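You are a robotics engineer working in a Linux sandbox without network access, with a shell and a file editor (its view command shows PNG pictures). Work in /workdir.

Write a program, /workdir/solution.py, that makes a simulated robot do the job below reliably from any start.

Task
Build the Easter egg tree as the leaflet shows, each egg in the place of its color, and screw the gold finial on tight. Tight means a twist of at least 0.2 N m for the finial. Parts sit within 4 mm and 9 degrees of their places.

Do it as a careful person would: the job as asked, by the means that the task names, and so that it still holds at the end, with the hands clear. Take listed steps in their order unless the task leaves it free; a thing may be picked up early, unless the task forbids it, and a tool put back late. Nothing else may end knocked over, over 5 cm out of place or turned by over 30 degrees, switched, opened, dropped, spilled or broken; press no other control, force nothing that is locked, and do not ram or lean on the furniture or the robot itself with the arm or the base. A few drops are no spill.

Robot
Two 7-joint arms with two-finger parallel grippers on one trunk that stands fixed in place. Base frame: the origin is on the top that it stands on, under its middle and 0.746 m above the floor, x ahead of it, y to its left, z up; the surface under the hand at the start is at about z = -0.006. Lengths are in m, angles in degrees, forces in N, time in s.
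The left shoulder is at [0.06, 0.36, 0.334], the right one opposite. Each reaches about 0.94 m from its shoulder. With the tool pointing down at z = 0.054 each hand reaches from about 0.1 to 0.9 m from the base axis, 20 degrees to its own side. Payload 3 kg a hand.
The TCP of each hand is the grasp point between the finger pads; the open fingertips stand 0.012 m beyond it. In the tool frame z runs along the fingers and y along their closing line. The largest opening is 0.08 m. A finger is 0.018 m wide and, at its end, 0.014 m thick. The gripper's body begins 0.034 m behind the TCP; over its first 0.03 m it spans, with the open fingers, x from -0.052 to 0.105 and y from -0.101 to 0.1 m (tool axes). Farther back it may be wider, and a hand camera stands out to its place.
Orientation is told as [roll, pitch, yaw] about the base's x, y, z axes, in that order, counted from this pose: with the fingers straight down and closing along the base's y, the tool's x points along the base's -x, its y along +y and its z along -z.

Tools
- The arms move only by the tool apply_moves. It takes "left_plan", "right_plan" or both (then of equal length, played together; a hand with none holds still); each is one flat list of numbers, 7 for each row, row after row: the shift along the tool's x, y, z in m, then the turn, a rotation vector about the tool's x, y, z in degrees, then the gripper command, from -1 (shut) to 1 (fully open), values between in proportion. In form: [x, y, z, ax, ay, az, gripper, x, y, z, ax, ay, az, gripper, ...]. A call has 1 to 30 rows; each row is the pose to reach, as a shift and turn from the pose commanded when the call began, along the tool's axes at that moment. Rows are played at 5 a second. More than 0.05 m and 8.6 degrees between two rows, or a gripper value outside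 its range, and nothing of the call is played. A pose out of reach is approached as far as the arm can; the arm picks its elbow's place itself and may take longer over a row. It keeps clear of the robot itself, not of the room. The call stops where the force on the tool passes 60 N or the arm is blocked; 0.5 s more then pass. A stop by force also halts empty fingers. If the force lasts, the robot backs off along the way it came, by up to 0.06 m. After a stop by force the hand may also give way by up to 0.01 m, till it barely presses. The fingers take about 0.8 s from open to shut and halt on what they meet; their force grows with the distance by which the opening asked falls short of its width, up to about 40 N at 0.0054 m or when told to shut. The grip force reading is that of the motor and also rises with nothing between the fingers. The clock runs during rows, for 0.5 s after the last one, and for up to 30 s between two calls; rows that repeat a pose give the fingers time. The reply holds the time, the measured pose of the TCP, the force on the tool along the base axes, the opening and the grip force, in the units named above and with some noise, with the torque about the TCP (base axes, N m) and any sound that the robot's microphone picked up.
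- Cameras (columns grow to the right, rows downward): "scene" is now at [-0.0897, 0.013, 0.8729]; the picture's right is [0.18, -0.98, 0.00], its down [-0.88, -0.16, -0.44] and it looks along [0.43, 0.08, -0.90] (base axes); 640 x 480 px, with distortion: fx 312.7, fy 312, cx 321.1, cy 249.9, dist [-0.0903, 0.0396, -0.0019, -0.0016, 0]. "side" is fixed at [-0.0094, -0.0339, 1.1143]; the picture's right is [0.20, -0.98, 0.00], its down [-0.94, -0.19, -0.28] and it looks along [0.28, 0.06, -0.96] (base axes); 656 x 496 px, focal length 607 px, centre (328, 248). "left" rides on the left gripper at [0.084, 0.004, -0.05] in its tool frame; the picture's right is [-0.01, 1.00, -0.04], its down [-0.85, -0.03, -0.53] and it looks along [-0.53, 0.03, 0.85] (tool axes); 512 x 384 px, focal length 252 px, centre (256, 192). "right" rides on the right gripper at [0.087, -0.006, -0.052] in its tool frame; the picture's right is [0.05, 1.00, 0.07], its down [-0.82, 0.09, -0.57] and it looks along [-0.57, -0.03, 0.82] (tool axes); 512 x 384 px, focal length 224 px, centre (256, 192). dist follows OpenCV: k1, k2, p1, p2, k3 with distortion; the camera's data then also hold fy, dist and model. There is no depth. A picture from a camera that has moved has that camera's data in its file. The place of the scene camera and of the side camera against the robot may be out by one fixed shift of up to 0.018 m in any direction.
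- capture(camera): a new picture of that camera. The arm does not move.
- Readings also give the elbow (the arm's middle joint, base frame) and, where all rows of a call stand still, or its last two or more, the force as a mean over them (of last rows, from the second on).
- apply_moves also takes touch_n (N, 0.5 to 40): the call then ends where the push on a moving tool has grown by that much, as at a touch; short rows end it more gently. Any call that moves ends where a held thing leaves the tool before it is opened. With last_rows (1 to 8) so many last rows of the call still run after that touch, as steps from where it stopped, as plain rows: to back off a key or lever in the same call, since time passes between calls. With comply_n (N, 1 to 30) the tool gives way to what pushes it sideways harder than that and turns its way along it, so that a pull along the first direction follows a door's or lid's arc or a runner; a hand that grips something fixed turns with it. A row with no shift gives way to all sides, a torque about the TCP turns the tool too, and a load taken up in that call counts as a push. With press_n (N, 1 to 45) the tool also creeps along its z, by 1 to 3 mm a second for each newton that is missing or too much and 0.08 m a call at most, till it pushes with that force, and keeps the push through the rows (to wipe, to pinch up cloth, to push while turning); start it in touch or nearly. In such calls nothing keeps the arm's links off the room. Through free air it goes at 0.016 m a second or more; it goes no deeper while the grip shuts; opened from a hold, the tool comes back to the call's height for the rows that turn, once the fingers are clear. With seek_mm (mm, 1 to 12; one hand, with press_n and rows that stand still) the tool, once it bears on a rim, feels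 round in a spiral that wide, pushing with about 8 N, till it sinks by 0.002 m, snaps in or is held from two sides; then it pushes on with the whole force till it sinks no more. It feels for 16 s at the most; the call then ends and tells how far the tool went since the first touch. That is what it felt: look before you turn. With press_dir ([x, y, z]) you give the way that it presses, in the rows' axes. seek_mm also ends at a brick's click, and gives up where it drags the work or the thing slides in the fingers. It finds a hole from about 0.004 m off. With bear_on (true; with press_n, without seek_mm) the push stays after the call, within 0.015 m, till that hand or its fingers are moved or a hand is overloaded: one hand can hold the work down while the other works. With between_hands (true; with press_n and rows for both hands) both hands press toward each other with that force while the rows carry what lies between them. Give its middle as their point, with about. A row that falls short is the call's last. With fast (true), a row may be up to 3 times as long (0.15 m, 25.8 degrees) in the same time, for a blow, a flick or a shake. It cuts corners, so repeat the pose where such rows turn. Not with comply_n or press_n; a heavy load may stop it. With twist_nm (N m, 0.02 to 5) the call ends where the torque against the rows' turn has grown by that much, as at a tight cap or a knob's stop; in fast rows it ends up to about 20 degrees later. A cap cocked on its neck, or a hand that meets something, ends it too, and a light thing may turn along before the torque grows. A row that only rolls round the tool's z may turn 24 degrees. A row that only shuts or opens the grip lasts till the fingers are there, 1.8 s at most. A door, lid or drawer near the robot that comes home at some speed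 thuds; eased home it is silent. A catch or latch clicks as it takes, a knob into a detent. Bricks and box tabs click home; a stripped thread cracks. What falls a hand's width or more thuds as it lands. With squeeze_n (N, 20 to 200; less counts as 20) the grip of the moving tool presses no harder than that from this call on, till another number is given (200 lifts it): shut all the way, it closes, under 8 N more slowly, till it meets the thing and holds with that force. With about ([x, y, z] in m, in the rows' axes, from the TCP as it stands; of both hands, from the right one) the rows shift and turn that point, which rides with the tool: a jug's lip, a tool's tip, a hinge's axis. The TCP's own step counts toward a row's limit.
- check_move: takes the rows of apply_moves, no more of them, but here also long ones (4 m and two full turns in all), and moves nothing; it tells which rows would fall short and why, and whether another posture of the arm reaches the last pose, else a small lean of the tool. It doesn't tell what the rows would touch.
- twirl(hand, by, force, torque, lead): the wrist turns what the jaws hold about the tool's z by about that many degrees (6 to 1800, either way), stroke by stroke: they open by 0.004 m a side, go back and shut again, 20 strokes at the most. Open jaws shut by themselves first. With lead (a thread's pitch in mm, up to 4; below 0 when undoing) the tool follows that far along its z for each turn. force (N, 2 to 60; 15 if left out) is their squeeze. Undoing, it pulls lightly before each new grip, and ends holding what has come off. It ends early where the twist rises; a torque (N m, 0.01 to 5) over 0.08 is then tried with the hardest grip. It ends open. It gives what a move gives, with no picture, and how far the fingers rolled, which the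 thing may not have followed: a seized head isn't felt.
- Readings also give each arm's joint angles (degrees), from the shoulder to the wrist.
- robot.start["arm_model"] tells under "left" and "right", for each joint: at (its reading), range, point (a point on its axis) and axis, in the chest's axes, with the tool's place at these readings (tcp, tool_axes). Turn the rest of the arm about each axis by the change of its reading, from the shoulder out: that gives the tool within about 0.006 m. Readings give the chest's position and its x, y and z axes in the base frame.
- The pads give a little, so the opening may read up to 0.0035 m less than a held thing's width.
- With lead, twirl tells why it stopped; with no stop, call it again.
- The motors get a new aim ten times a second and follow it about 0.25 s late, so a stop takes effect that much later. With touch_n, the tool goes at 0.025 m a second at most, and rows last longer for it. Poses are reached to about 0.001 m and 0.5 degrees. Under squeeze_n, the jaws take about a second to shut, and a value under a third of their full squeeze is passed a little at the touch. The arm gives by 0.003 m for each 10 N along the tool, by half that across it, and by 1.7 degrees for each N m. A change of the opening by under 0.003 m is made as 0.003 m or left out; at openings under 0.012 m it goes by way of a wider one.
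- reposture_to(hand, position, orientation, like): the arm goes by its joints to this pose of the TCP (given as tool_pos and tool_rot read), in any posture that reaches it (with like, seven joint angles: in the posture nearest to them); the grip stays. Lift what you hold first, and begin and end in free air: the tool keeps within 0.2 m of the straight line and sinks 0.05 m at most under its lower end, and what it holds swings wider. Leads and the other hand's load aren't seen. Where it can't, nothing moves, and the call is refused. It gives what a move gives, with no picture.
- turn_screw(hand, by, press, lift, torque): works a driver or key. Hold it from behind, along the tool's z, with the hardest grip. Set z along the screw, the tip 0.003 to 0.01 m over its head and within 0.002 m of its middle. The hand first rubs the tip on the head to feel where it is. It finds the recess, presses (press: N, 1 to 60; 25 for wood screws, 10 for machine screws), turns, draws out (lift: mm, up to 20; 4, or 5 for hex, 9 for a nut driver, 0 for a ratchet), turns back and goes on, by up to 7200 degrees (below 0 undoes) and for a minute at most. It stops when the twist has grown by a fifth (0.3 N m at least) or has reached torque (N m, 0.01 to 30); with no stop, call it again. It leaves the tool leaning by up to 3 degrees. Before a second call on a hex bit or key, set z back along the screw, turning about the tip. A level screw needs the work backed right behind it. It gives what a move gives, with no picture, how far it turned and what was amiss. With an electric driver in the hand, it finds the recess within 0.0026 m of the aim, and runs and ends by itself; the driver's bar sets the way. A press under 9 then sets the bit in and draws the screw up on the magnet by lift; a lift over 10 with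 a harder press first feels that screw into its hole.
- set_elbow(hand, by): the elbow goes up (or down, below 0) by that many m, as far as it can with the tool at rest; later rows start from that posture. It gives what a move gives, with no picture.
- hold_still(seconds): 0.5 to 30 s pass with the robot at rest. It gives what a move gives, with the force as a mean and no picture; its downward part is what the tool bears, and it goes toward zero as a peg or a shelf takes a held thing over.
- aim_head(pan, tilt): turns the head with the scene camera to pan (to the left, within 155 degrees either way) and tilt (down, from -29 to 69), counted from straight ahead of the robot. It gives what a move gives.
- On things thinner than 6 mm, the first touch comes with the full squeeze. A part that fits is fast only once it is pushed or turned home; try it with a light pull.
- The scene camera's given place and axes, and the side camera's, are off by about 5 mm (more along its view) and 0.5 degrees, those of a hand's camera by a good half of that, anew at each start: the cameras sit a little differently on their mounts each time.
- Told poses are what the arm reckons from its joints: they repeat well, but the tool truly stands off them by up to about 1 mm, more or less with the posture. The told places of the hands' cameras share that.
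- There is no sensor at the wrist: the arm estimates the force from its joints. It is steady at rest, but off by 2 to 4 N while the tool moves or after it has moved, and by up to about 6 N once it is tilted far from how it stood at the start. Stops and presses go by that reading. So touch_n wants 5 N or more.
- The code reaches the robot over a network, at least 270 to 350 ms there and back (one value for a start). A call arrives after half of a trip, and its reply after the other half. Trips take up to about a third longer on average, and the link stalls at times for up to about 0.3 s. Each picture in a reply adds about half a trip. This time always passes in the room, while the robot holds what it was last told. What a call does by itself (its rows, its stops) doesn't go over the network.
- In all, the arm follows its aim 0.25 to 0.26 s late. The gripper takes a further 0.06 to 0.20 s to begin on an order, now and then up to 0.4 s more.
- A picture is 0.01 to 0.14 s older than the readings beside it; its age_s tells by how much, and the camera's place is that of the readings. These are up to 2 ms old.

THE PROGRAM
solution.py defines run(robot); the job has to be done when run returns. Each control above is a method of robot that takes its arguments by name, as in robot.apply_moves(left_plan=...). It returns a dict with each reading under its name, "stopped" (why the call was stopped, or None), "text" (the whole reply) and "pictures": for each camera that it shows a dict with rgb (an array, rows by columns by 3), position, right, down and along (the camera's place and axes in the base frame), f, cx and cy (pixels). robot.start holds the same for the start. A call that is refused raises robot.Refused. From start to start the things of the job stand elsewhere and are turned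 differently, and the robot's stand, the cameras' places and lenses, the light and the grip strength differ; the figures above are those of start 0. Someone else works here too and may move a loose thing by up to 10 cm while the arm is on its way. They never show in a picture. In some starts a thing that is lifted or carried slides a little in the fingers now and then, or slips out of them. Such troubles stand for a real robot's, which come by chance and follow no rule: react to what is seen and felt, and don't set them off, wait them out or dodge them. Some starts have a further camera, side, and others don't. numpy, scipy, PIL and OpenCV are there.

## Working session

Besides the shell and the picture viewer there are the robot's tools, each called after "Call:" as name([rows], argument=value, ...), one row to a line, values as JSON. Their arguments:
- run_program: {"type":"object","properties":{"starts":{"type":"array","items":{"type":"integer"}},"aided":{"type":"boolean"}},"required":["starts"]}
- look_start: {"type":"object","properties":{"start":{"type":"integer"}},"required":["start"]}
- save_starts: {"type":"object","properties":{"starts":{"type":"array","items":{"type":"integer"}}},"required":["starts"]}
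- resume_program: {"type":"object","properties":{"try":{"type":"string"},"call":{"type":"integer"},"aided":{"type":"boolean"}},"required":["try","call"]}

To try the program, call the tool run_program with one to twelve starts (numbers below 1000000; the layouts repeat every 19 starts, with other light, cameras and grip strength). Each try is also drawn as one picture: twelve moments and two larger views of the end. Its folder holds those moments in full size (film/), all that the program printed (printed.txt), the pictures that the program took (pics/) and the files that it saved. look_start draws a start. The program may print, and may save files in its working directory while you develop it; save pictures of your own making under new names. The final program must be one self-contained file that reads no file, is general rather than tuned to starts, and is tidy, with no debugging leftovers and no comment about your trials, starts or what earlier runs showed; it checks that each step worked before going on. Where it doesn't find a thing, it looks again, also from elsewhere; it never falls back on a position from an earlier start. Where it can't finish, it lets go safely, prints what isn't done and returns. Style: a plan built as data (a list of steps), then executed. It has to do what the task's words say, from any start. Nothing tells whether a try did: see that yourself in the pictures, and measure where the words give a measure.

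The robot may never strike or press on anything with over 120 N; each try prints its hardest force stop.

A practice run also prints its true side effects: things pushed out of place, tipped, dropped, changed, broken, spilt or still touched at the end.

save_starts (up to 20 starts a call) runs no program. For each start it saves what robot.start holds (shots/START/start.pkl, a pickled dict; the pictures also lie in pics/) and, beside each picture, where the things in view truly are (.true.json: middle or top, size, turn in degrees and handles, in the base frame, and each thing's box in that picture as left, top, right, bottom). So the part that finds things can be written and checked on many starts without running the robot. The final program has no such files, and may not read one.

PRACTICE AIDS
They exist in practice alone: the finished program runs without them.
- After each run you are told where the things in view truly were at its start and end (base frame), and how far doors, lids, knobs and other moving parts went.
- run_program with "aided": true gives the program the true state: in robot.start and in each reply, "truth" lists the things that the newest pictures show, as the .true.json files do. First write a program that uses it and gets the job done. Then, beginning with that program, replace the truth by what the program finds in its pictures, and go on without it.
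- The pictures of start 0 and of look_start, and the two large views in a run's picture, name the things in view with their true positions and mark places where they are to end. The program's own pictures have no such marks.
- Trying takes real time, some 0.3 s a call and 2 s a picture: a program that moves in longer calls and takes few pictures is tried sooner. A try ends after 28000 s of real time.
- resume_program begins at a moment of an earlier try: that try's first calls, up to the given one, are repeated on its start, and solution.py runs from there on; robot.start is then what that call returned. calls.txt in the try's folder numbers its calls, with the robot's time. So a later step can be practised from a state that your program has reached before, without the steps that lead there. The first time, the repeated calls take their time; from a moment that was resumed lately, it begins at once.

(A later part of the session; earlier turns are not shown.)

```bash
cd /workdir && sed -n 1,420p src/p7_hands.py
```

```text
# ---------------------------------------------------------------- choosing how to take and to put

@dataclass(eq=False)
class Goal:
    """Where a thing is to be let go, and from how far above it comes down."""
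    pose: Pose
    rise: float
    on_tree: bool = False
    rigid: bool = False  # whether a round thing has to keep its turn about its own axis
    costs: dict = field(default_factory=dict)

    def seats(self, shape, hold):
        """The tool's poses that bring a held shape here."""
        if shape.kind == "branch":
            return [self.pose @ Pose(turn(EZ, yaw)) @ hold.inv for yaw in (0, 180)]
        if self.rigid:
            return [self.pose @ hold.inv]
        yaws = range(0, 360, 15) if self.pose.z[2] > 0.9 else heading(self.pose.z) + np.array([0, 180])
        leans = (0,) if self.on_tree or angle_between(hold.z, -EZ) < 25 else (0, 8, 16)
        return [self.tool(shape, hold, tool_axes(yaw), lean) for yaw in yaws for lean in leans]

    def tool(self, shape, hold, near, lean=20):
        """The tool's pose, turned least from the axes near, that brings a held shape here. On the ground it rights itself from a lean."""
        if shape.kind == "branch" or self.rigid:
            return min(self.seats(shape, hold), key=Pose(near).angle_to)
        R = swing(near @ hold.z, self.pose.z) @ near
        if self.on_tree:
            return Pose(R, self.pose.p - R @ hold.p)
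        R = Pose(R).toward(Pose(near), lean / max(Pose(R).angle_to(Pose(near)), lean, 1)).R
        return Pose(R, self.pose.p + (shape.depth_below(R @ hold.R) - shape.depth_below(self.pose.R)) * EZ - R @ hold.p)


@dataclass
class Way:
    """Poses for the tool to go through, the last being where the fingers shut or open."""
    arm: Arm
    path: list
    opening: float
    width: float
    onward: list = field(default_factory=list)
    posture: np.ndarray = None


def grips(shape, pose, anyhow):
    """(cost, tool pose, width between the fingers) for each way of gripping a shape; anyhow adds those unfit for mounting it."""
    if shape.kind == "branch":
        radius, bar, pad = shape.peg[0], shape.radius * 1.13, shape.radius * 1.75
        spots = [(out / 0.08, out, bar) for out in np.arange(0.026, radius - 0.02, 0.007)] + [(3, radius, pad)]
        up = turn(EX, 0 if pose.z[2] > 0 else 180)
        leans = [(abs(tilt + 15) / 40, tool_axes(180, tilt)) for tilt in (0, -10, -20, -30, -40)]
        leans += [(0.5, tool_axes(0, tilt)) for tilt in (40, 50, 60) if anyhow]
        return [(cost + more + lift / 8, pose @ Pose(up @ turn(EZ, end)) @ Pose(axes, (out, 0, lift * MM)), width)
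                for cost, out, width in spots for end in (0, 180) for more, axes in leans for lift in (2, 5, 8.5)]
    width, waist = 2 * shape.radius, pose(shape.waist * EZ)
    if pose.z[2] > 0.95:
        found = [(lift / 6, Pose(tool_axes(yaw, tilt), waist + lift * MM * EZ), width)
                 for yaw in range(0, 360, 15) for tilt in range(-30, 61, 10) for lift in (2, 5.5)]
    else:
        found = [((lift + along) / 8, Pose(tool_axes(heading(pose.z) + yaw, tilt), waist + (lift * EZ + along * pose.z) * MM), width)
                 for yaw in (0, 180) for tilt in range(-35, 61, 5) for lift in (1.5, 3.5, 5.5) for along in (0, 5)]
    return found + (skew_grips(shape, pose) if anyhow else [])


def skew_grips(shape, pose):
    """Grips of a round shape from any side, for where there is little room."""
    skin, found = pose(shape.skin), []
    for skew, roll in itertools.product(range(0, 180, 15), (0, -12, 12)):
        frame = turn(EZ, heading(pose.z) + skew) @ turn(EX, roll)
        across = skin @ frame[:, 1]
        middle = np.mean([skin[np.abs(across - end) < 1.5 * MM].mean(0) for end in (across.min(), across.max())], axis=0)
        askew = min(1, 2 * abs(frame[:, 1] @ pose.z))
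        for flip, tilt in itertools.product((0, 180), range(-30, 71, 10)):
            R = frame @ tool_axes(flip, tilt)
            for lift, back in (0.5, 0), (3, 0), (5.5, 0), (2, 6.5):
                cost = abs(roll) / 6 + (1 + 2 * askew) * (1 + lift / 8 + back / 4)
                found.append((cost, Pose(R, middle + (lift * EZ - back * R[:, 2]) * MM), round(np.ptp(across), 3)))
    return found


def crowding(gaps, least, ample):
    """The cost of clearances: none where they are ample, endless below the least."""
    return np.where(gaps < least, np.inf, 2.5 * np.maximum(0, 1 - gaps / ample) ** 2).sum(-1)


class Planner:
    LEAST, AMPLE = np.array([3, 0]) * MM, np.array([22, 8]) * MM  # round the hand's body and round the fingers
    HARD = 8  # the cost from which a way counts as cramped

    def __init__(self, bench, arms, reserved=NO_BALLS):
        self.bench, self.arms, self.reserved = bench, arms, reserved

    def best_way(self, thing, options, paths, sequel=None):
        """The cheapest Way among (cost, arm, last pose, width) options.

        paths gives the (cost, path, onward poses, load) that lead to a last pose, and sequel the cost of what comes after.
        """
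        around = self.bench.obstacles([thing], ground=False) + Obstacles(balls=[self.reserved])
        ground, sifted = self.bench.ground(), []
        spare = 0 if thing.state == "held" else 0.8 * MM
        least = self.LEAST + spare
        for arm, width in {(option[1], option[3]): None for option in options}:
            costs, poses = zip(*[(cost, pose) for cost, whose, pose, wide in options if whose is arm and wide == width])
            R, p = stacked(poses)
            costs = costs + arm.misgivings(R, p)
            room = np.minimum(arm.hand.body_gap(R, p, ground) - MM, arm.hand.finger_gap(R, p, ground, width + 14 * MM))
            high = np.nonzero(room > 0.5 * MM + spare)[0]
            for extra, opening in ((0, width + 14 * MM), (0.7, width + 6.5 * MM)) if len(high) else ():
                tight = crowding(arm.hand_gaps(R[high], p[high], around, opening)[:, :2], least, self.AMPLE)
                sifted += [(costs[k] + extra + more, arm, poses[k], opening, width) for k, more in zip(high, tight)]

        def look_ahead(arm, last, _, width):
            return sequel(arm, last, width) if sequel else 0, None

        def judge(arm, last, opening, width):
            for cost, path, onward, load in paths(arm, last):
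                gaps = arm.hand_gaps(*stacked(densify(path + onward, 0.012)), around, opening, load)
                if (gaps[:, :2] >= least).all() and gaps[:, 2].min() >= min(gaps[-1, 2], 0) - MM:
                    found = arm.posture_for(path + onward, around + ground)
                    there = arm.hand_gaps(*stacked([last]), around, opening)[0]
                    cost += np.subtract(*crowding(np.array([gaps.min(0), there])[:, :2], least, self.AMPLE))
                    return found and (cost + found[0], Way(arm, path, opening, width, onward, found[1]))
            return None

        return cheapest(sifted, look_ahead, judge)

    def to_take(self, thing, goal=None, pose=None, arms=None):
        """(cost, Way) for taking a thing so that it can be put at the goal, or None."""
        pose = pose or thing.pose

        def paths(arm, grip):
            load = placed(grip.inv @ pose, thing.shape.balls) if thing.state != "built" else NO_BALLS
            for cost, lift, away in (0, 14, -grip.z), (0.2, 14, EZ), (1, 2, unit(-grip.z * (1, 1, 0.02))):
                lifted = grip.shifted(lift * MM * EZ)
                yield cost, [lifted.shifted(0.055 * away), lifted, grip], [], load

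        def cost_to_put(arm, grip, width, exact=False):
            hold = grip.inv @ pose
            along = hold.inv.p[0 if thing.kind == "branch" else 2]
            key = arm.side, round(abs(along) / 0.004), *np.round(20 * (hold.R.ravel() if goal.rigid else hold.z))
            if exact or key not in goal.costs:
                goal.costs[key] = (self.to_put(arm, thing, hold, width, goal) or (np.inf,))[0]
            return goal.costs[key]

        ways = grips(thing.shape, pose, anyhow=not (goal and goal.on_tree))
        if goal and not goal.rigid:
            ways = [way for way in ways if abs(way[1].y @ pose.z) < 0.24]
        options = [(cost + 0.3 * arm.parked, arm, grip, width) for arm in arms or self.arms for cost, grip, width in ways]
        while True:
            found = self.best_way(thing, options, paths, goal and cost_to_put)
            if not (found and goal) or np.isfinite(cost_to_put(found[1].arm, found[1].path[-1], found[1].width, exact=True)):
                return found

    def to_put(self, arm, thing, hold, width, goal):
        """(cost, Way) for putting a held thing at the goal, or None."""
        def paths(arm, seat):
            above = seat.shifted(goal.rise * EZ)
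            for cost, away in (0, -seat.z), (0.5, EZ):
                looks = [above.shifted(0.05 * away + aside * seat.y) for aside in ((0.022, -0.018) if goal.on_tree else (0,))]
                yield cost, [*looks, above, seat], [seat.shifted(0.06 * away)], NO_BALLS

        options = []
        for seat in goal.seats(thing.shape, hold):
            tilt = np.degrees(np.arctan2(seat.x[2], -seat.z[2]))
            liked, allowed = {"egg": (30, 75), "bead": (0, 36), "finial": (0, 3), "branch": (-15, 40)}[thing.kind]
            if not goal.on_tree or abs(tilt - liked) < allowed:
                lean = angle_between(seat.R @ hold.z, goal.pose.z)
                options.append((abs(tilt - liked) / 25 if goal.on_tree else abs(tilt) / 60 + lean / 10, arm, seat, width))
        return self.best_way(thing, options, paths)

    def free_spots(self, thing, count=8):
        """Places on the mat or the table with room round them, the best first."""
        bench = self.bench
        points = lattice(bench.mat, (-0.28, -0.44), (0.15, 0.44), 0.015).reshape(-1, 3)
        points[:, 2] = bench.floor(points)
        around = bench.obstacles([thing], ground=False) + Obstacles(balls=[swollen(fixed_parts(self.arms), 0.08)])
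        flat = np.ptp(bench.floor(points[:, None] + 0.03 * circle(8)), axis=1) == 0
        points = points[flat & (around.gap(points + 0.008 * EZ) > 0.022) & (length(points - bench.stand.pose.p) > 0.2)]
        cost = (length(points - thing.pose.p) + 2 * np.abs(points[:, 1]) + 40 * (bench.mat.p[2] - points[:, 2])
                - 30 * np.minimum(around.gap(points + 0.05 * EZ), 0.08))
        points, chosen = points[np.argsort(cost)], []
        while len(points) and len(chosen) < count:
            chosen.append(points[0])
            points = points[length(points - points[0]) > 0.07]
        return chosen

    def to_set_aside(self, thing, goal=None):
        """A Way to take a thing and a Goal on free ground, from where it is easier to bring to the goal; or None."""
        def standing_up():
            for spot in spots:
                standing = resting(thing.shape, spot, np.eye(3))
                if self.to_take(thing, goal, standing.pose) and (found := self.to_take(thing, standing)):
                    yield *found, standing

        def as_it_lies():
            for spot, yaw in itertools.product(spots[:4], range(0, 360, 60)):
                lying = resting(thing.shape, spot, turn(EZ, yaw) @ thing.pose.R, rigid=True)
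                later = self.to_take(thing, resting(thing.shape, spot, np.eye(3)), lying.pose)
                if later and later[0] < self.HARD and (found := self.to_take(thing, lying)):
                    yield found[0] + 2, found[1], lying

        spots = self.free_spots(thing)
        choices = list(itertools.islice(standing_up(), 1))
        if not thing.upright and not (choices and choices[0][0] < self.HARD):
            choices += itertools.islice(as_it_lies(), 1)
        return min(choices, key=lambda choice: choice[0])[1:] if choices else None


def resting(shape, spot, R, rigid=False):
    return Goal(Pose(R, spot + shape.depth_below(R) * EZ), 14 * MM, rigid=rigid)


# ---------------------------------------------------------------- taking and putting

class Handler:
    """Moves one thing at a time, and knows how to get the hand clear at any moment."""

    SQUEEZE = {"branch": 40, "bead": 30, "egg": 30, "finial": 30}
    NUDGES = np.vstack([np.zeros((2, 3)), 1.3 * MM * circle(5), 2.4 * MM * circle(7)])

    def __init__(self, eyes, planner):
        self.eyes, self.finder, self.planner = eyes, eyes.finder, planner
        self.arm = self.way = self.thing = self.hold = self.width = self.lay = None
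        self.way_out = []

    def follow(self, arm, thing, path):
        """Looks at the thing that is to be taken, and carries the path over to where it is seen."""
        before, picture = thing.pose, self.eyes.capture(arm)
        self.finder.check_neighbours(thing, picture)
        if not self.finder.look_again(thing, picture) or length(thing.pose.p - before.p) > 7 * MM:
            raise Trouble(f"the {thing.name} is not where it was")
        if self.eyes.bench.having("lost"):
            raise Trouble("something nearby is not where it was")
        axis = 0 if thing.kind == "branch" else 2
        yaw = heading(thing.pose.R[:, axis]) - heading(before.R[:, axis]) if abs(before.R[2, axis]) < 0.9 else 0
        return [pose.turned_about(before.p, turn(EZ, yaw)).shifted(thing.pose.p - before.p) for pose in path]

    def take(self, thing, way):
        self.arm = arm = way.arm
        self.way = way
        arm.open_to(way.opening)
        arm.travel(way.posture)
        path = self.follow(arm, thing, way.path)
        for k in 1, 2:
            self.way_out = path[:k][::-1]
            if arm.feel(path[k], touch=8) and length(arm.tool.p - path[2].p) > 2 * MM:
                thing.state = "lost"
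                raise Trouble(f"the hand met something on its way to the {thing.name}")
        path = self.follow(arm, thing, path)
        arm.trim(path[2])
        arm.shut(self.SQUEEZE[thing.kind])
        if not -5 * MM < arm.width - way.width < 2.5 * MM:
            thing.state = "lost"
            arm.open_to(way.opening)
            raise Trouble(f"the fingers did not close on the {thing.name}")
        hold = arm.tool.inv @ thing.pose
        if hold.angle_to(squared(thing.shape, hold)) < 11:
            hold = squared(thing.shape, hold)
        self.thing, self.width, self.lay, thing.state = thing, way.width, thing.pose, "held"
        self.set_hold(hold)
        self.withdraw()

    def set_hold(self, hold):
        self.hold, self.arm.load = hold, placed(hold, self.thing.shape.balls)

    def withdraw(self):
        poses, self.way_out = self.way_out, []
        if poses:
            self.arm.move(*poses, step=0.014)

    def look_past_load(self):
        """A picture, after measuring in it how the held thing sits now."""
        arm, thing = self.arm, self.thing
        picture = self.eyes.capture(arm)
        thing.pose = arm.tool @ self.hold
        if not self.finder.in_hand(thing, picture, arm.tool):
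            print(f"The {thing.name} is hard to make out in the hand.")
        self.set_hold(arm.tool.inv @ thing.pose)
        return picture

    def approach(self, goal, sight):
        """Brings the held thing near the goal, which sight corrects from the pictures. Gives the Way and the true seat."""
        arm, thing = self.arm, self.thing
        for _ in range(4):
            found = self.planner.to_put(arm, thing, self.hold, self.width, goal)
            if not found:
                break
            self.way = way = found[1]
            arm.travel(way.posture)
            pictures = []
            for k, pose in enumerate(way.path[:-2]):
                if k:
                    arm.move(pose)
                pictures.append(self.look_past_load())
            if sight:
                goal.pose = sight(pictures)
            seat = goal.tool(thing.shape, self.hold, way.path[-1].R)
            if seat.angle_to(way.path[-1]) < 4 and length(seat.p - way.path[-1].p) < 4 * MM:
                return way, seat
        raise Trouble(f"the {thing.name} cannot be put down as it sits in the hand")

    def lower(self, goal, sight=None, slack=3 * MM, tries=1):
        """Lowers the held thing till it bears, at most slack above the goal. Gives the Way."""
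        arm = self.arm
        for nudge in self.NUDGES[:tries]:
            way, seat = self.approach(goal, sight)
            above = seat.shifted(nudge + goal.rise * EZ)
            self.way_out = [above, way.path[-3]]
            arm.move(above.shifted(5 * MM * EZ), above, step=0.014)
            arm.trim(above)
            arm.feel(arm.aim.shifted(-(goal.rise + 2 * MM) * EZ), touch=8 if self.thing.kind == "branch" else 6,
                     step=0.005 if goal.rise > 0.03 else 0.002)
            self.thing.pose = arm.tool @ self.hold
            if arm.tool.p[2] - seat.p[2] < slack:
                return way
            self.withdraw()
        raise Trouble(f"the {self.thing.name} does not go down to its place")

    def let_go(self, way, state):
        arm, thing = self.arm, self.thing
        self.thing, self.way, thing.state, arm.load = None, None, state, NO_BALLS
        self.way_out = [arm.aim.shifted(way.onward[0].p - way.path[-1].p)]
        arm.open_to(way.opening)
        self.withdraw()

    def put_down(self, goal):
        """Sets the held thing on the ground, and sees how it has come to rest."""
        thing = self.thing
        self.let_go(self.lower(goal, slack=6 * MM), "lost")
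        picture = self.eyes.capture(self.arm)
        found = self.finder.recognise(thing.shape, goal.pose(thing.shape.waist * EZ), [picture], thing.colour) \
            if thing.kind != "branch" else self.finder.fit(thing, [picture], leeway(3, 3))
        if found.support > 0.5:
            thing.pose, thing.state = found.pose, "loose"
        self.eyes.search()

    def set_aside(self, thing, goal=None):
        """Moves a thing to where it is easier to take, or else one of the things that hem it in."""
        near = [other for other in self.eyes.bench.having("loose")
                if other is not thing and other.kind != "branch" and length(other.pose.p - thing.pose.p) < 0.12 + thing.shape.reach]
        for moved in [thing, *sorted(near, key=lambda other: length(other.pose.p - thing.pose.p))]:
            found = self.planner.to_take(moved) and self.planner.to_set_aside(moved, goal if moved is thing else None)
            if found:
                self.take(moved, found[0])
                return self.put_down(found[1])
        raise Trouble(f"the {thing.name} is out of the hands' reach")

    def fetch(self, things, goal):
        """Takes whichever of these things is easiest to bring to the goal, moving it first if need be."""
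        for _ in range(6):
            loose = [thing for thing in things if thing.state == "loose"]
            ways = [(*found, thing) for thing in loose if (found := self.planner.to_take(thing, goal))]
            if ways:
                _, way, thing = min(ways, key=lambda entry: entry[0])
                return self.take(thing, way)
            if not loose:
                raise Trouble("the part for it is not to be found")
            self.set_aside(min(loose, key=lambda thing: (self.planner.to_take(thing) or (99,))[0] - 2 * thing.upright), goal)
        raise Trouble("the part does not come to stand so that it can be taken")

    def blame(self):
        """Notes the way on which the trouble arose, so that another one is preferred next time."""
        if self.way:
            self.way.arm.failures.append(self.way.path[-1])
        self.way = None

    def get_clear(self):
        """Backs the hand out from wherever it is, and sets down what it still holds."""
        thing = self.thing
        try:
            self.withdraw()
            if thing and len(self.arm.load):
                self.put_down(self.nearest_rest())
        finally:
            if self.thing and not len(self.arm.load):
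                self.thing, thing.state, thing.pose = None, "lost", self.arm.tool @ self.hold

    def nearest_rest(self):
        """A Goal on free ground for the held thing: standing, or else as it lay, or else as it hangs under the hand."""
        thing, bench, spots = self.thing, self.eyes.bench, self.planner.free_spots(self.thing, 14)
        options = [(rank / 3, resting(thing.shape, spot, np.eye(3))) for rank, spot in enumerate(spots)]
        options += [(cost + rank / 3, resting(thing.shape, spot, turn(EZ, yaw) @ R, rigid=True))
                    for cost, R in ((3, self.lay.R), (12, DOWN @ self.hold.R))
                    for rank, spot in enumerate(spots) for yaw in range(0, 360, 45)]

        def judge(goal):
            balls = placed(goal.pose, thing.shape.balls)
            room, under = (obstacles.gap(balls[:, :3]) - balls[:, 3] for obstacles in (bench.obstacles(ground=False), bench.ground()))
            if room.min() < 3 * MM or under.min() < -3 * MM:
                return None
            found = self.planner.to_put(self.arm, thing, self.hold, self.width, goal)
            return found and (found[0], goal)

        best = cheapest(options, judge, near_enough=2.5)
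        if not best:
            raise Trouble(f"there is no room to set the {thing.name} down")
        return best[1]

    def give_up(self):
        """Lowers what the hand still holds, just where it is, till it bears; and lets go."""
        if self.thing:
            arm, above = self.arm, self.arm.aim
            arm.feel(above.shifted((self.eyes.bench.floor(above.p) - above.p[2]) * EZ))
            self.let_go(Way(arm, [arm.aim], self.width + 14 * MM, self.width, [above]), "lost")


class Screwing:
    """Turns a finial that the hand holds on its stud, stroke by stroke."""

    LEAD = 1.25 * MM / 360
    TIGHT = 0.4  # N m; twice what is asked, since the readings are rough
    FEWEST, MOST = 2.5 * 360, 8 * 360  # degrees after which a well started thread comes tight
    PULL = 16  # degrees

    def __init__(self, arm, centre):
        self.arm, self.centre, self.height, self.width = arm, centre, arm.tool.p[2], arm.width
        self.turned = 0.0

    def grip_again(self, sense, room):
        """Shuts the fingers, after rolling them back if the wrist has less room than that."""
```

```bash
cd /workdir && sed -n 420,470p src/p7_hands.py && cat src/p8_job.py
```

```text
        """Shuts the fingers, after rolling them back if the wrist has less room than that."""
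        arm = self.arm
        sunk = np.clip(self.turned * self.LEAD, 0, 7 * MM)
        centred = Pose(swing(arm.aim.z, -EZ) @ arm.aim.R, (*self.centre[:2], self.height - sunk))
        if length(centred.p - arm.aim.p) > 0.3 * MM or centred.angle_to(arm.aim) > 0.3:
            arm.play([centred])
        if arm.roll_room(sense) < room:
            arm.roll(self.centre, -sense * arm.roll_room(-sense))
        arm.shut(200)
        if abs(arm.width - self.width) > 3 * MM:
            raise Trouble("the finial has left the stud")

    def stroke(self, degrees, pace=20.0, **options):
        self.turned += self.arm.roll(self.centre, degrees, degrees * self.LEAD, pace, **options)

    def release(self):
        """Opens the fingers, and gives the twist that they bore."""
        bearing = self.arm.twist()
        self.arm.open_to(self.width + 12 * MM)
        return bearing - self.arm.twist()

    def tighten(self):
        """Tells whether the finial has run down its thread and come tight. The fingers end open.

        While it runs freely it is spun. Each stroke ends in a slow pull, whose twist is measured at rest.
        """
        twists = [0.0]
        while len(twists) < 30 and self.turned < self.MOST:
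            if len(twists) > 1:
                self.grip_again(1, self.PULL if twists[-1] > 0.15 else 120)
            if twists[-1] <= 0.15:
                self.stroke(self.arm.roll_room(1), twist_nm=0.3)
            self.stroke(self.PULL, pace=4)
            twists.append(self.release())
            if twists[-2] > 0.15 and twists[-1] > self.TIGHT or min(twists[-6:]) > 0.6 * self.TIGHT:
                print(f"The finial takes {twists[-1]:.2f} N m after {self.turned / 360:.1f} turns.")
                return self.turned > self.FEWEST
        return False

    def undo(self):
        """Turns the finial off its thread again. The fingers end shut on it."""
        self.turned = min(self.turned, 6 * 360)
        while self.turned > -90:
            self.release()
            self.grip_again(-1, 120)
            self.stroke(-self.arm.roll_room(-1))

# ---------------------------------------------------------------- building the tree

@dataclass(eq=False)
class Step:
    """One entry of the plan: the action, the parts that would do, and their seat on the stand or on an earlier step's part."""
    text: str
    action: object
    parts: list = field(default_factory=list)
    seat: Pose = None
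    on: "Step" = None
    thing: Thing = None
    done: bool = False


class Builder:
    TRIES = 6

    def __init__(self, robot):
        self.robot = robot
        self.arms = [Arm(robot, side) for side in SIDES]
        self.arms[0].other, self.arms[1].other = self.arms[::-1]
        self.eyes = Eyes(robot, self.arms)
        self.bench = self.finder = self.planner = self.handler = None
        self.plan = []

    def prepare(self):
        """Surveys the bench, reads the leaflet and draws up the plan."""
        pictures = self.eyes.survey()
        self.bench, self.finder = self.eyes.bench, self.eyes.finder
        self.plan = make_plan(self.bench.kit, self.eyes.read_leaflet(pictures))
        self.bench.things = list(dict.fromkeys(thing for step in self.plan for thing in step.parts))
        self.finder.find_lost(pictures)
        self.eyes.search()
        self.planner = Planner(self.bench, self.arms)
        self.handler = Handler(self.eyes, self.planner)

    def carry_out(self):
        for step in self.plan:
            if not self.attempt(step) and step.action not in (Builder.clear_ground, Builder.set_egg):
                break

    def attempt(self, step):
        for _ in range(self.TRIES):
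            try:
                self.handler.get_clear()
                if not (step.thing and step.thing.state == "lost" and step.action is not Builder.screw_on and self.confirm(step)):
                    self.eyes.search()
                    step.action(self, step)
                step.done = True
            except Exception as trouble:
                print(f"To {step.text}: {trouble}.")
                self.handler.blame()
            if step.done:
                break
        return step.done

    def finish(self):
        """Lets go, brings the hands clear and tells what is not done."""
        chores = [self.handler.get_clear, self.handler.give_up] if self.handler else []
        for chore in chores + [arm.park for arm in self.arms]:
            try:
                chore()
            except Exception as trouble:
                print(f"To come clear: {trouble}.")
        undone = [step.text for step in self.plan if not step.done] if self.plan else ["build the tree"]
        print("Not done: " + "; ".join(undone) if undone else "The tree is built and its finial is tight.")

    # -- where things belong, and whether they are there

    def place(self, step):
        """Where a step's part belongs, as the tree stands now."""
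        place = self.bench.stand.pose @ step.seat
        if step.on and step.on.thing.kind == "branch":
            branch = step.on.thing
            pegs = branch.pose([branch.shape.peg, branch.shape.peg * (-1, 1, 1)])
            place.p = min(pegs, key=lambda peg: length(peg - place.p)) + step.parts[0].shape.foot * EZ
        return place

    def sight_post(self, pictures):
        """Corrects the tree's place by its highest round part."""
        stand = self.bench.stand
        beads = [thing for thing in self.bench.having("built") if thing.kind == "bead"]
        mark = max(beads, key=lambda bead: bead.pose.p[2]) if len(beads) > 1 else stand
        found = self.finder.fit(mark, pictures, leeway((2, 2, 0.6), 0))
        if found.support < Finder.SURE and mark is not stand:
            mark, found = stand, self.finder.fit(stand, pictures, leeway((2, 2, 0.6), 0))
        if found.support > Finder.SURE:
            self.bench.move_tree(stand.pose.shifted(found.pose.p - mark.pose.p))
        return found.support > Finder.SURE

    def sight_branch(self, branch, pictures, degrees=1.5):
        found = self.finder.fit(branch, pictures, leeway((1.2, 1.2, 0.8), (0.4, 0.4, degrees)))
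        if found.support > Finder.SURE:
            branch.pose = found.pose
        return found.support > Finder.SURE

    def measure_tree(self):
        """Looks at the tree from several sides, and measures where it stands and how it is turned. Gives the pictures."""
        stand, arm = self.bench.stand, min(self.arms, key=lambda arm: arm.parked)
        pictures = self.eyes.round_tree(arm, 0.11, 0.27, 50, (90, 40, -20))
        found = max((self.finder.fit(stand, pictures, leeway((6, 6, 0.5), 0), stand.pose.shifted(shift))
                     for shift in [0 * EZ, *circle(6) * 0.02]), key=Fit.evidence)
        if found.support > Finder.SURE:
            self.bench.move_tree(found.pose)
        branches = [thing for thing in self.bench.having("built") if thing.kind == "branch"]
        if branches:
            lowest = branches[0]
            found = max((self.finder.fit(lowest, pictures, leeway(1, (0.3, 0.3, 3)), lowest.pose @ Pose(turn(EZ, yaw)))
                         for yaw in range(-48, 49, 8)), key=Fit.evidence)
            yaw = wrap(heading(found.pose.x) - heading(lowest.pose.x))
            if found.support > Finder.SURE:
                self.bench.move_tree(stand.pose @ Pose(turn(EZ, yaw)))
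        for branch in branches:
            self.sight_branch(branch, pictures, 4)
        return pictures

    def sits(self, step, pictures):
        """Whether the pictures show a step's part in its place; None if they do not show enough of that place."""
        thing, place = step.thing, self.place(step)
        found = self.finder.fit(thing, pictures, leeway((1.5, 1.5, 2), (1.5, 1.5, 3) if thing.kind == "branch" else (2, 2, 0)), place)
        if found.count < 25:
            return None
        if found.support < Finder.SURE or length(found.pose.p - place.p) > 3.5 * MM or found.pose.angle_to(place) > 8:
            return False
        yaw = wrap(heading(found.pose.x) - heading(place.x))
        thing.pose, thing.state = place @ Pose(turn(EZ, yaw)), "built"
        return True

    def confirm(self, step, pictures=()):
        """Whether a step's part is in its place, by these pictures or else by more. If not, the part is lost."""
        if not (self.sits(step, pictures) or self.sits(step, self.measure_tree())):
            step.thing.state = "lost"
        return step.thing.state == "built"

    # -- the actions

    def clear_ground(self, _):
        """Moves away what the growing tree would cover or put out of reach."""
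        tree = np.vstack([placed(self.bench.stand.pose @ step.seat, step.parts[0].shape.balls) for step in self.plan if step.seat])
        shade = Obstacles(balls=[tree * (1, 1, 0, 1)])
        for thing in self.bench.things:
            if thing.kind != "branch" and thing.state == "loose":
                now, later = ((Planner(self.bench, self.arms, balls).to_take(thing) or (99,))[0] for balls in (NO_BALLS, tree))
                if later > max(3, now + 1) or shade.gap(thing.pose.p[None] * (1, 1, 0))[0] < 0.04:
                    self.handler.set_aside(thing)

    def mount(self, step, goal, sight, slack):
        self.handler.fetch(step.parts, goal)
        step.thing = self.handler.thing
        return self.handler.lower(goal, sight, slack, tries=7)

    def leave(self, step, way):
        self.handler.let_go(way, "lost")
        step.thing.pose, step.thing.state = self.place(step), "built"
        if not self.confirm(step, [self.eyes.capture(way.arm)]):
            raise Trouble(f"the {step.thing.name} is not seen in its place")

    def over_post(self, step, height):
        """A Goal on the post at this height, and a sight for it."""
        def sight(pictures):
            self.sight_post(pictures)
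            return self.bench.stand.pose @ Pose(step.seat.R, height * EZ)

        rise = self.bench.kit.stand.top + step.parts[0].shape.foot + 5 * MM - height
        return Goal(sight([]), rise, on_tree=True), sight

    def thread_branch(self, step):
        self.leave(step, self.mount(step, *self.over_post(step, step.seat.p[2]), slack=4 * MM))

    def thread_bead(self, step):
        """The bead is led down the post as far as the hand's palm allows, and slides the rest."""
        height = max(step.seat.p[2], self.bench.kit.stand.top - 28 * MM)
        self.leave(step, self.mount(step, *self.over_post(step, height), slack=5 * MM))

    def set_egg(self, step):
        def sight(pictures):
            if not self.sight_branch(step.on.thing, pictures):
                print("The peg is hard to make out.")
            return self.place(step)

        goal = Goal(self.place(step), Kit.PEG * self.bench.kit.mm + 4 * MM, on_tree=True)
        self.leave(step, self.mount(step, goal, sight, slack=3 * MM))

    def screw_on(self, step):
        """A finial that does not come tight as it should is taken off again, to be started anew."""
        goal, sight = self.over_post(step, step.seat.p[2] + 6 * self.bench.kit.mm)
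        way = self.mount(step, goal, sight, slack=3 * MM)
        screwing, staying_on = Screwing(way.arm, step.thing.pose.p), False
        try:
            with self.tree_held(way.arm.other):
                staying_on = True
                step.done = screwing.tighten()
                if not step.done:
                    screwing.undo()
                    staying_on = False
                    raise Trouble("the finial does not run down its thread")
        finally:
            if staying_on:
                step.thing.pose = self.place(step)
                self.handler.let_go(way, "built" if step.done else "lost")
        self.measure_tree()

    @contextmanager
    def tree_held(self, arm):
        """Holds the tree by the end of a low branch, so that it does not turn with the finial."""
        turner, load = arm.other, arm.other.load
        turner.staying, turner.load = True, np.vstack([ball_ring(0.085, z, 0.032, 18) for z in (-0.062, -0.12)])
        try:
            branches = [thing for thing in self.bench.having("built") if thing.kind == "branch"][:2]
            ways = [(*found, branch) for branch in branches if (found := self.planner.to_take(branch, arms=[arm]))]
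            if not ways:
                raise Trouble("the other hand cannot reach the tree to hold it")
            _, way, branch = min(ways, key=lambda entry: entry[0])
            self.handler.way = way
            arm.open_to(way.opening)
            arm.travel(way.posture)
            before = branch.pose
            self.sight_branch(branch, [self.eyes.capture(arm)], 2)
            path = [branch.pose @ before.inv @ pose for pose in way.path]
            try:
                if arm.feel(path[1], touch=8) or arm.feel(path[2], touch=8):
                    raise Trouble("the other hand met something on its way to the tree")
                arm.trim(path[2])
                arm.shut(30)
                if abs(arm.width - way.width) > 5 * MM:
                    raise Trouble("the other hand did not close on the branch")
                yield
            finally:
                arm.open_to(way.opening)
                arm.move(path[1], path[0], step=0.014)
        finally:
            turner.staying, turner.load = False, load

    def inspect(self, _):
        """A last look at every part; an egg that is not in its place is set again."""
        pictures = self.measure_tree()
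        for step in self.plan:
            if step.done and step.thing and self.sits(step, pictures) is False and not self.confirm(step):
                step.done = False
                if step.action is Builder.set_egg:
                    self.attempt(step)


def make_plan(kit, layout):
    """The steps in the leaflet's order. The layout gives each branch's heading on the sheet and its eggs' colours."""
    def seat(height, yaw=0.0, out=0.0):
        return Pose(turn(EZ, yaw), (height * EZ + out * level(yaw)) * kit.mm)

    beads = [Thing("bead", kit.bead, WOOD) for _ in layout]
    eggs = [Thing(colour_name(colour) + " egg", kit.egg, colour) for _, colours in layout for colour in colours]
    frame, trimming = [], []
    for tier, (size, shape, (drawn, colours)) in enumerate(zip(("longest", "long", "short", "shortest"), kit.branches, layout)):
        yaw, top = drawn - 90, Kit.COLLAR + tier * Kit.PITCH + Kit.BAR
        branch = Step(f"thread on the {size} branch", Builder.thread_branch, [Thing(size + " branch", shape, WHITE)],
                      seat(top - Kit.BAR / 2, yaw))
        frame += [branch, Step(f"thread a bead on the {size} branch", Builder.thread_bead, beads, seat(top + kit.bead.foot / kit.mm))]
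        for end, colour in zip((0, 180), colours):
            trimming.append(Step(f"set the {colour_name(colour)} egg on the {size} branch", Builder.set_egg,
                                 [egg for egg in eggs if hue_gap(egg.colour, colour) < 20],
                                 seat(top + kit.egg.foot / kit.mm, yaw + end, Kit.PEG_RADII[tier]), on=branch))
    finial = Step("screw the finial on tight", Builder.screw_on, [Thing("finial", kit.finial, GOLD)],
                  seat(Kit.COLLAR + len(layout) * Kit.PITCH + kit.finial.foot / kit.mm))
    return [Step("clear the ground round the stand", Builder.clear_ground), *frame, finial, *trimming,
            Step("look the tree over", Builder.inspect)]


def run(robot):
    builder = Builder(robot)
    try:
        builder.prepare()
        builder.carry_out()
    except Exception as trouble:
        print(f"Cannot go on: {trouble}.")
    builder.finish()
```

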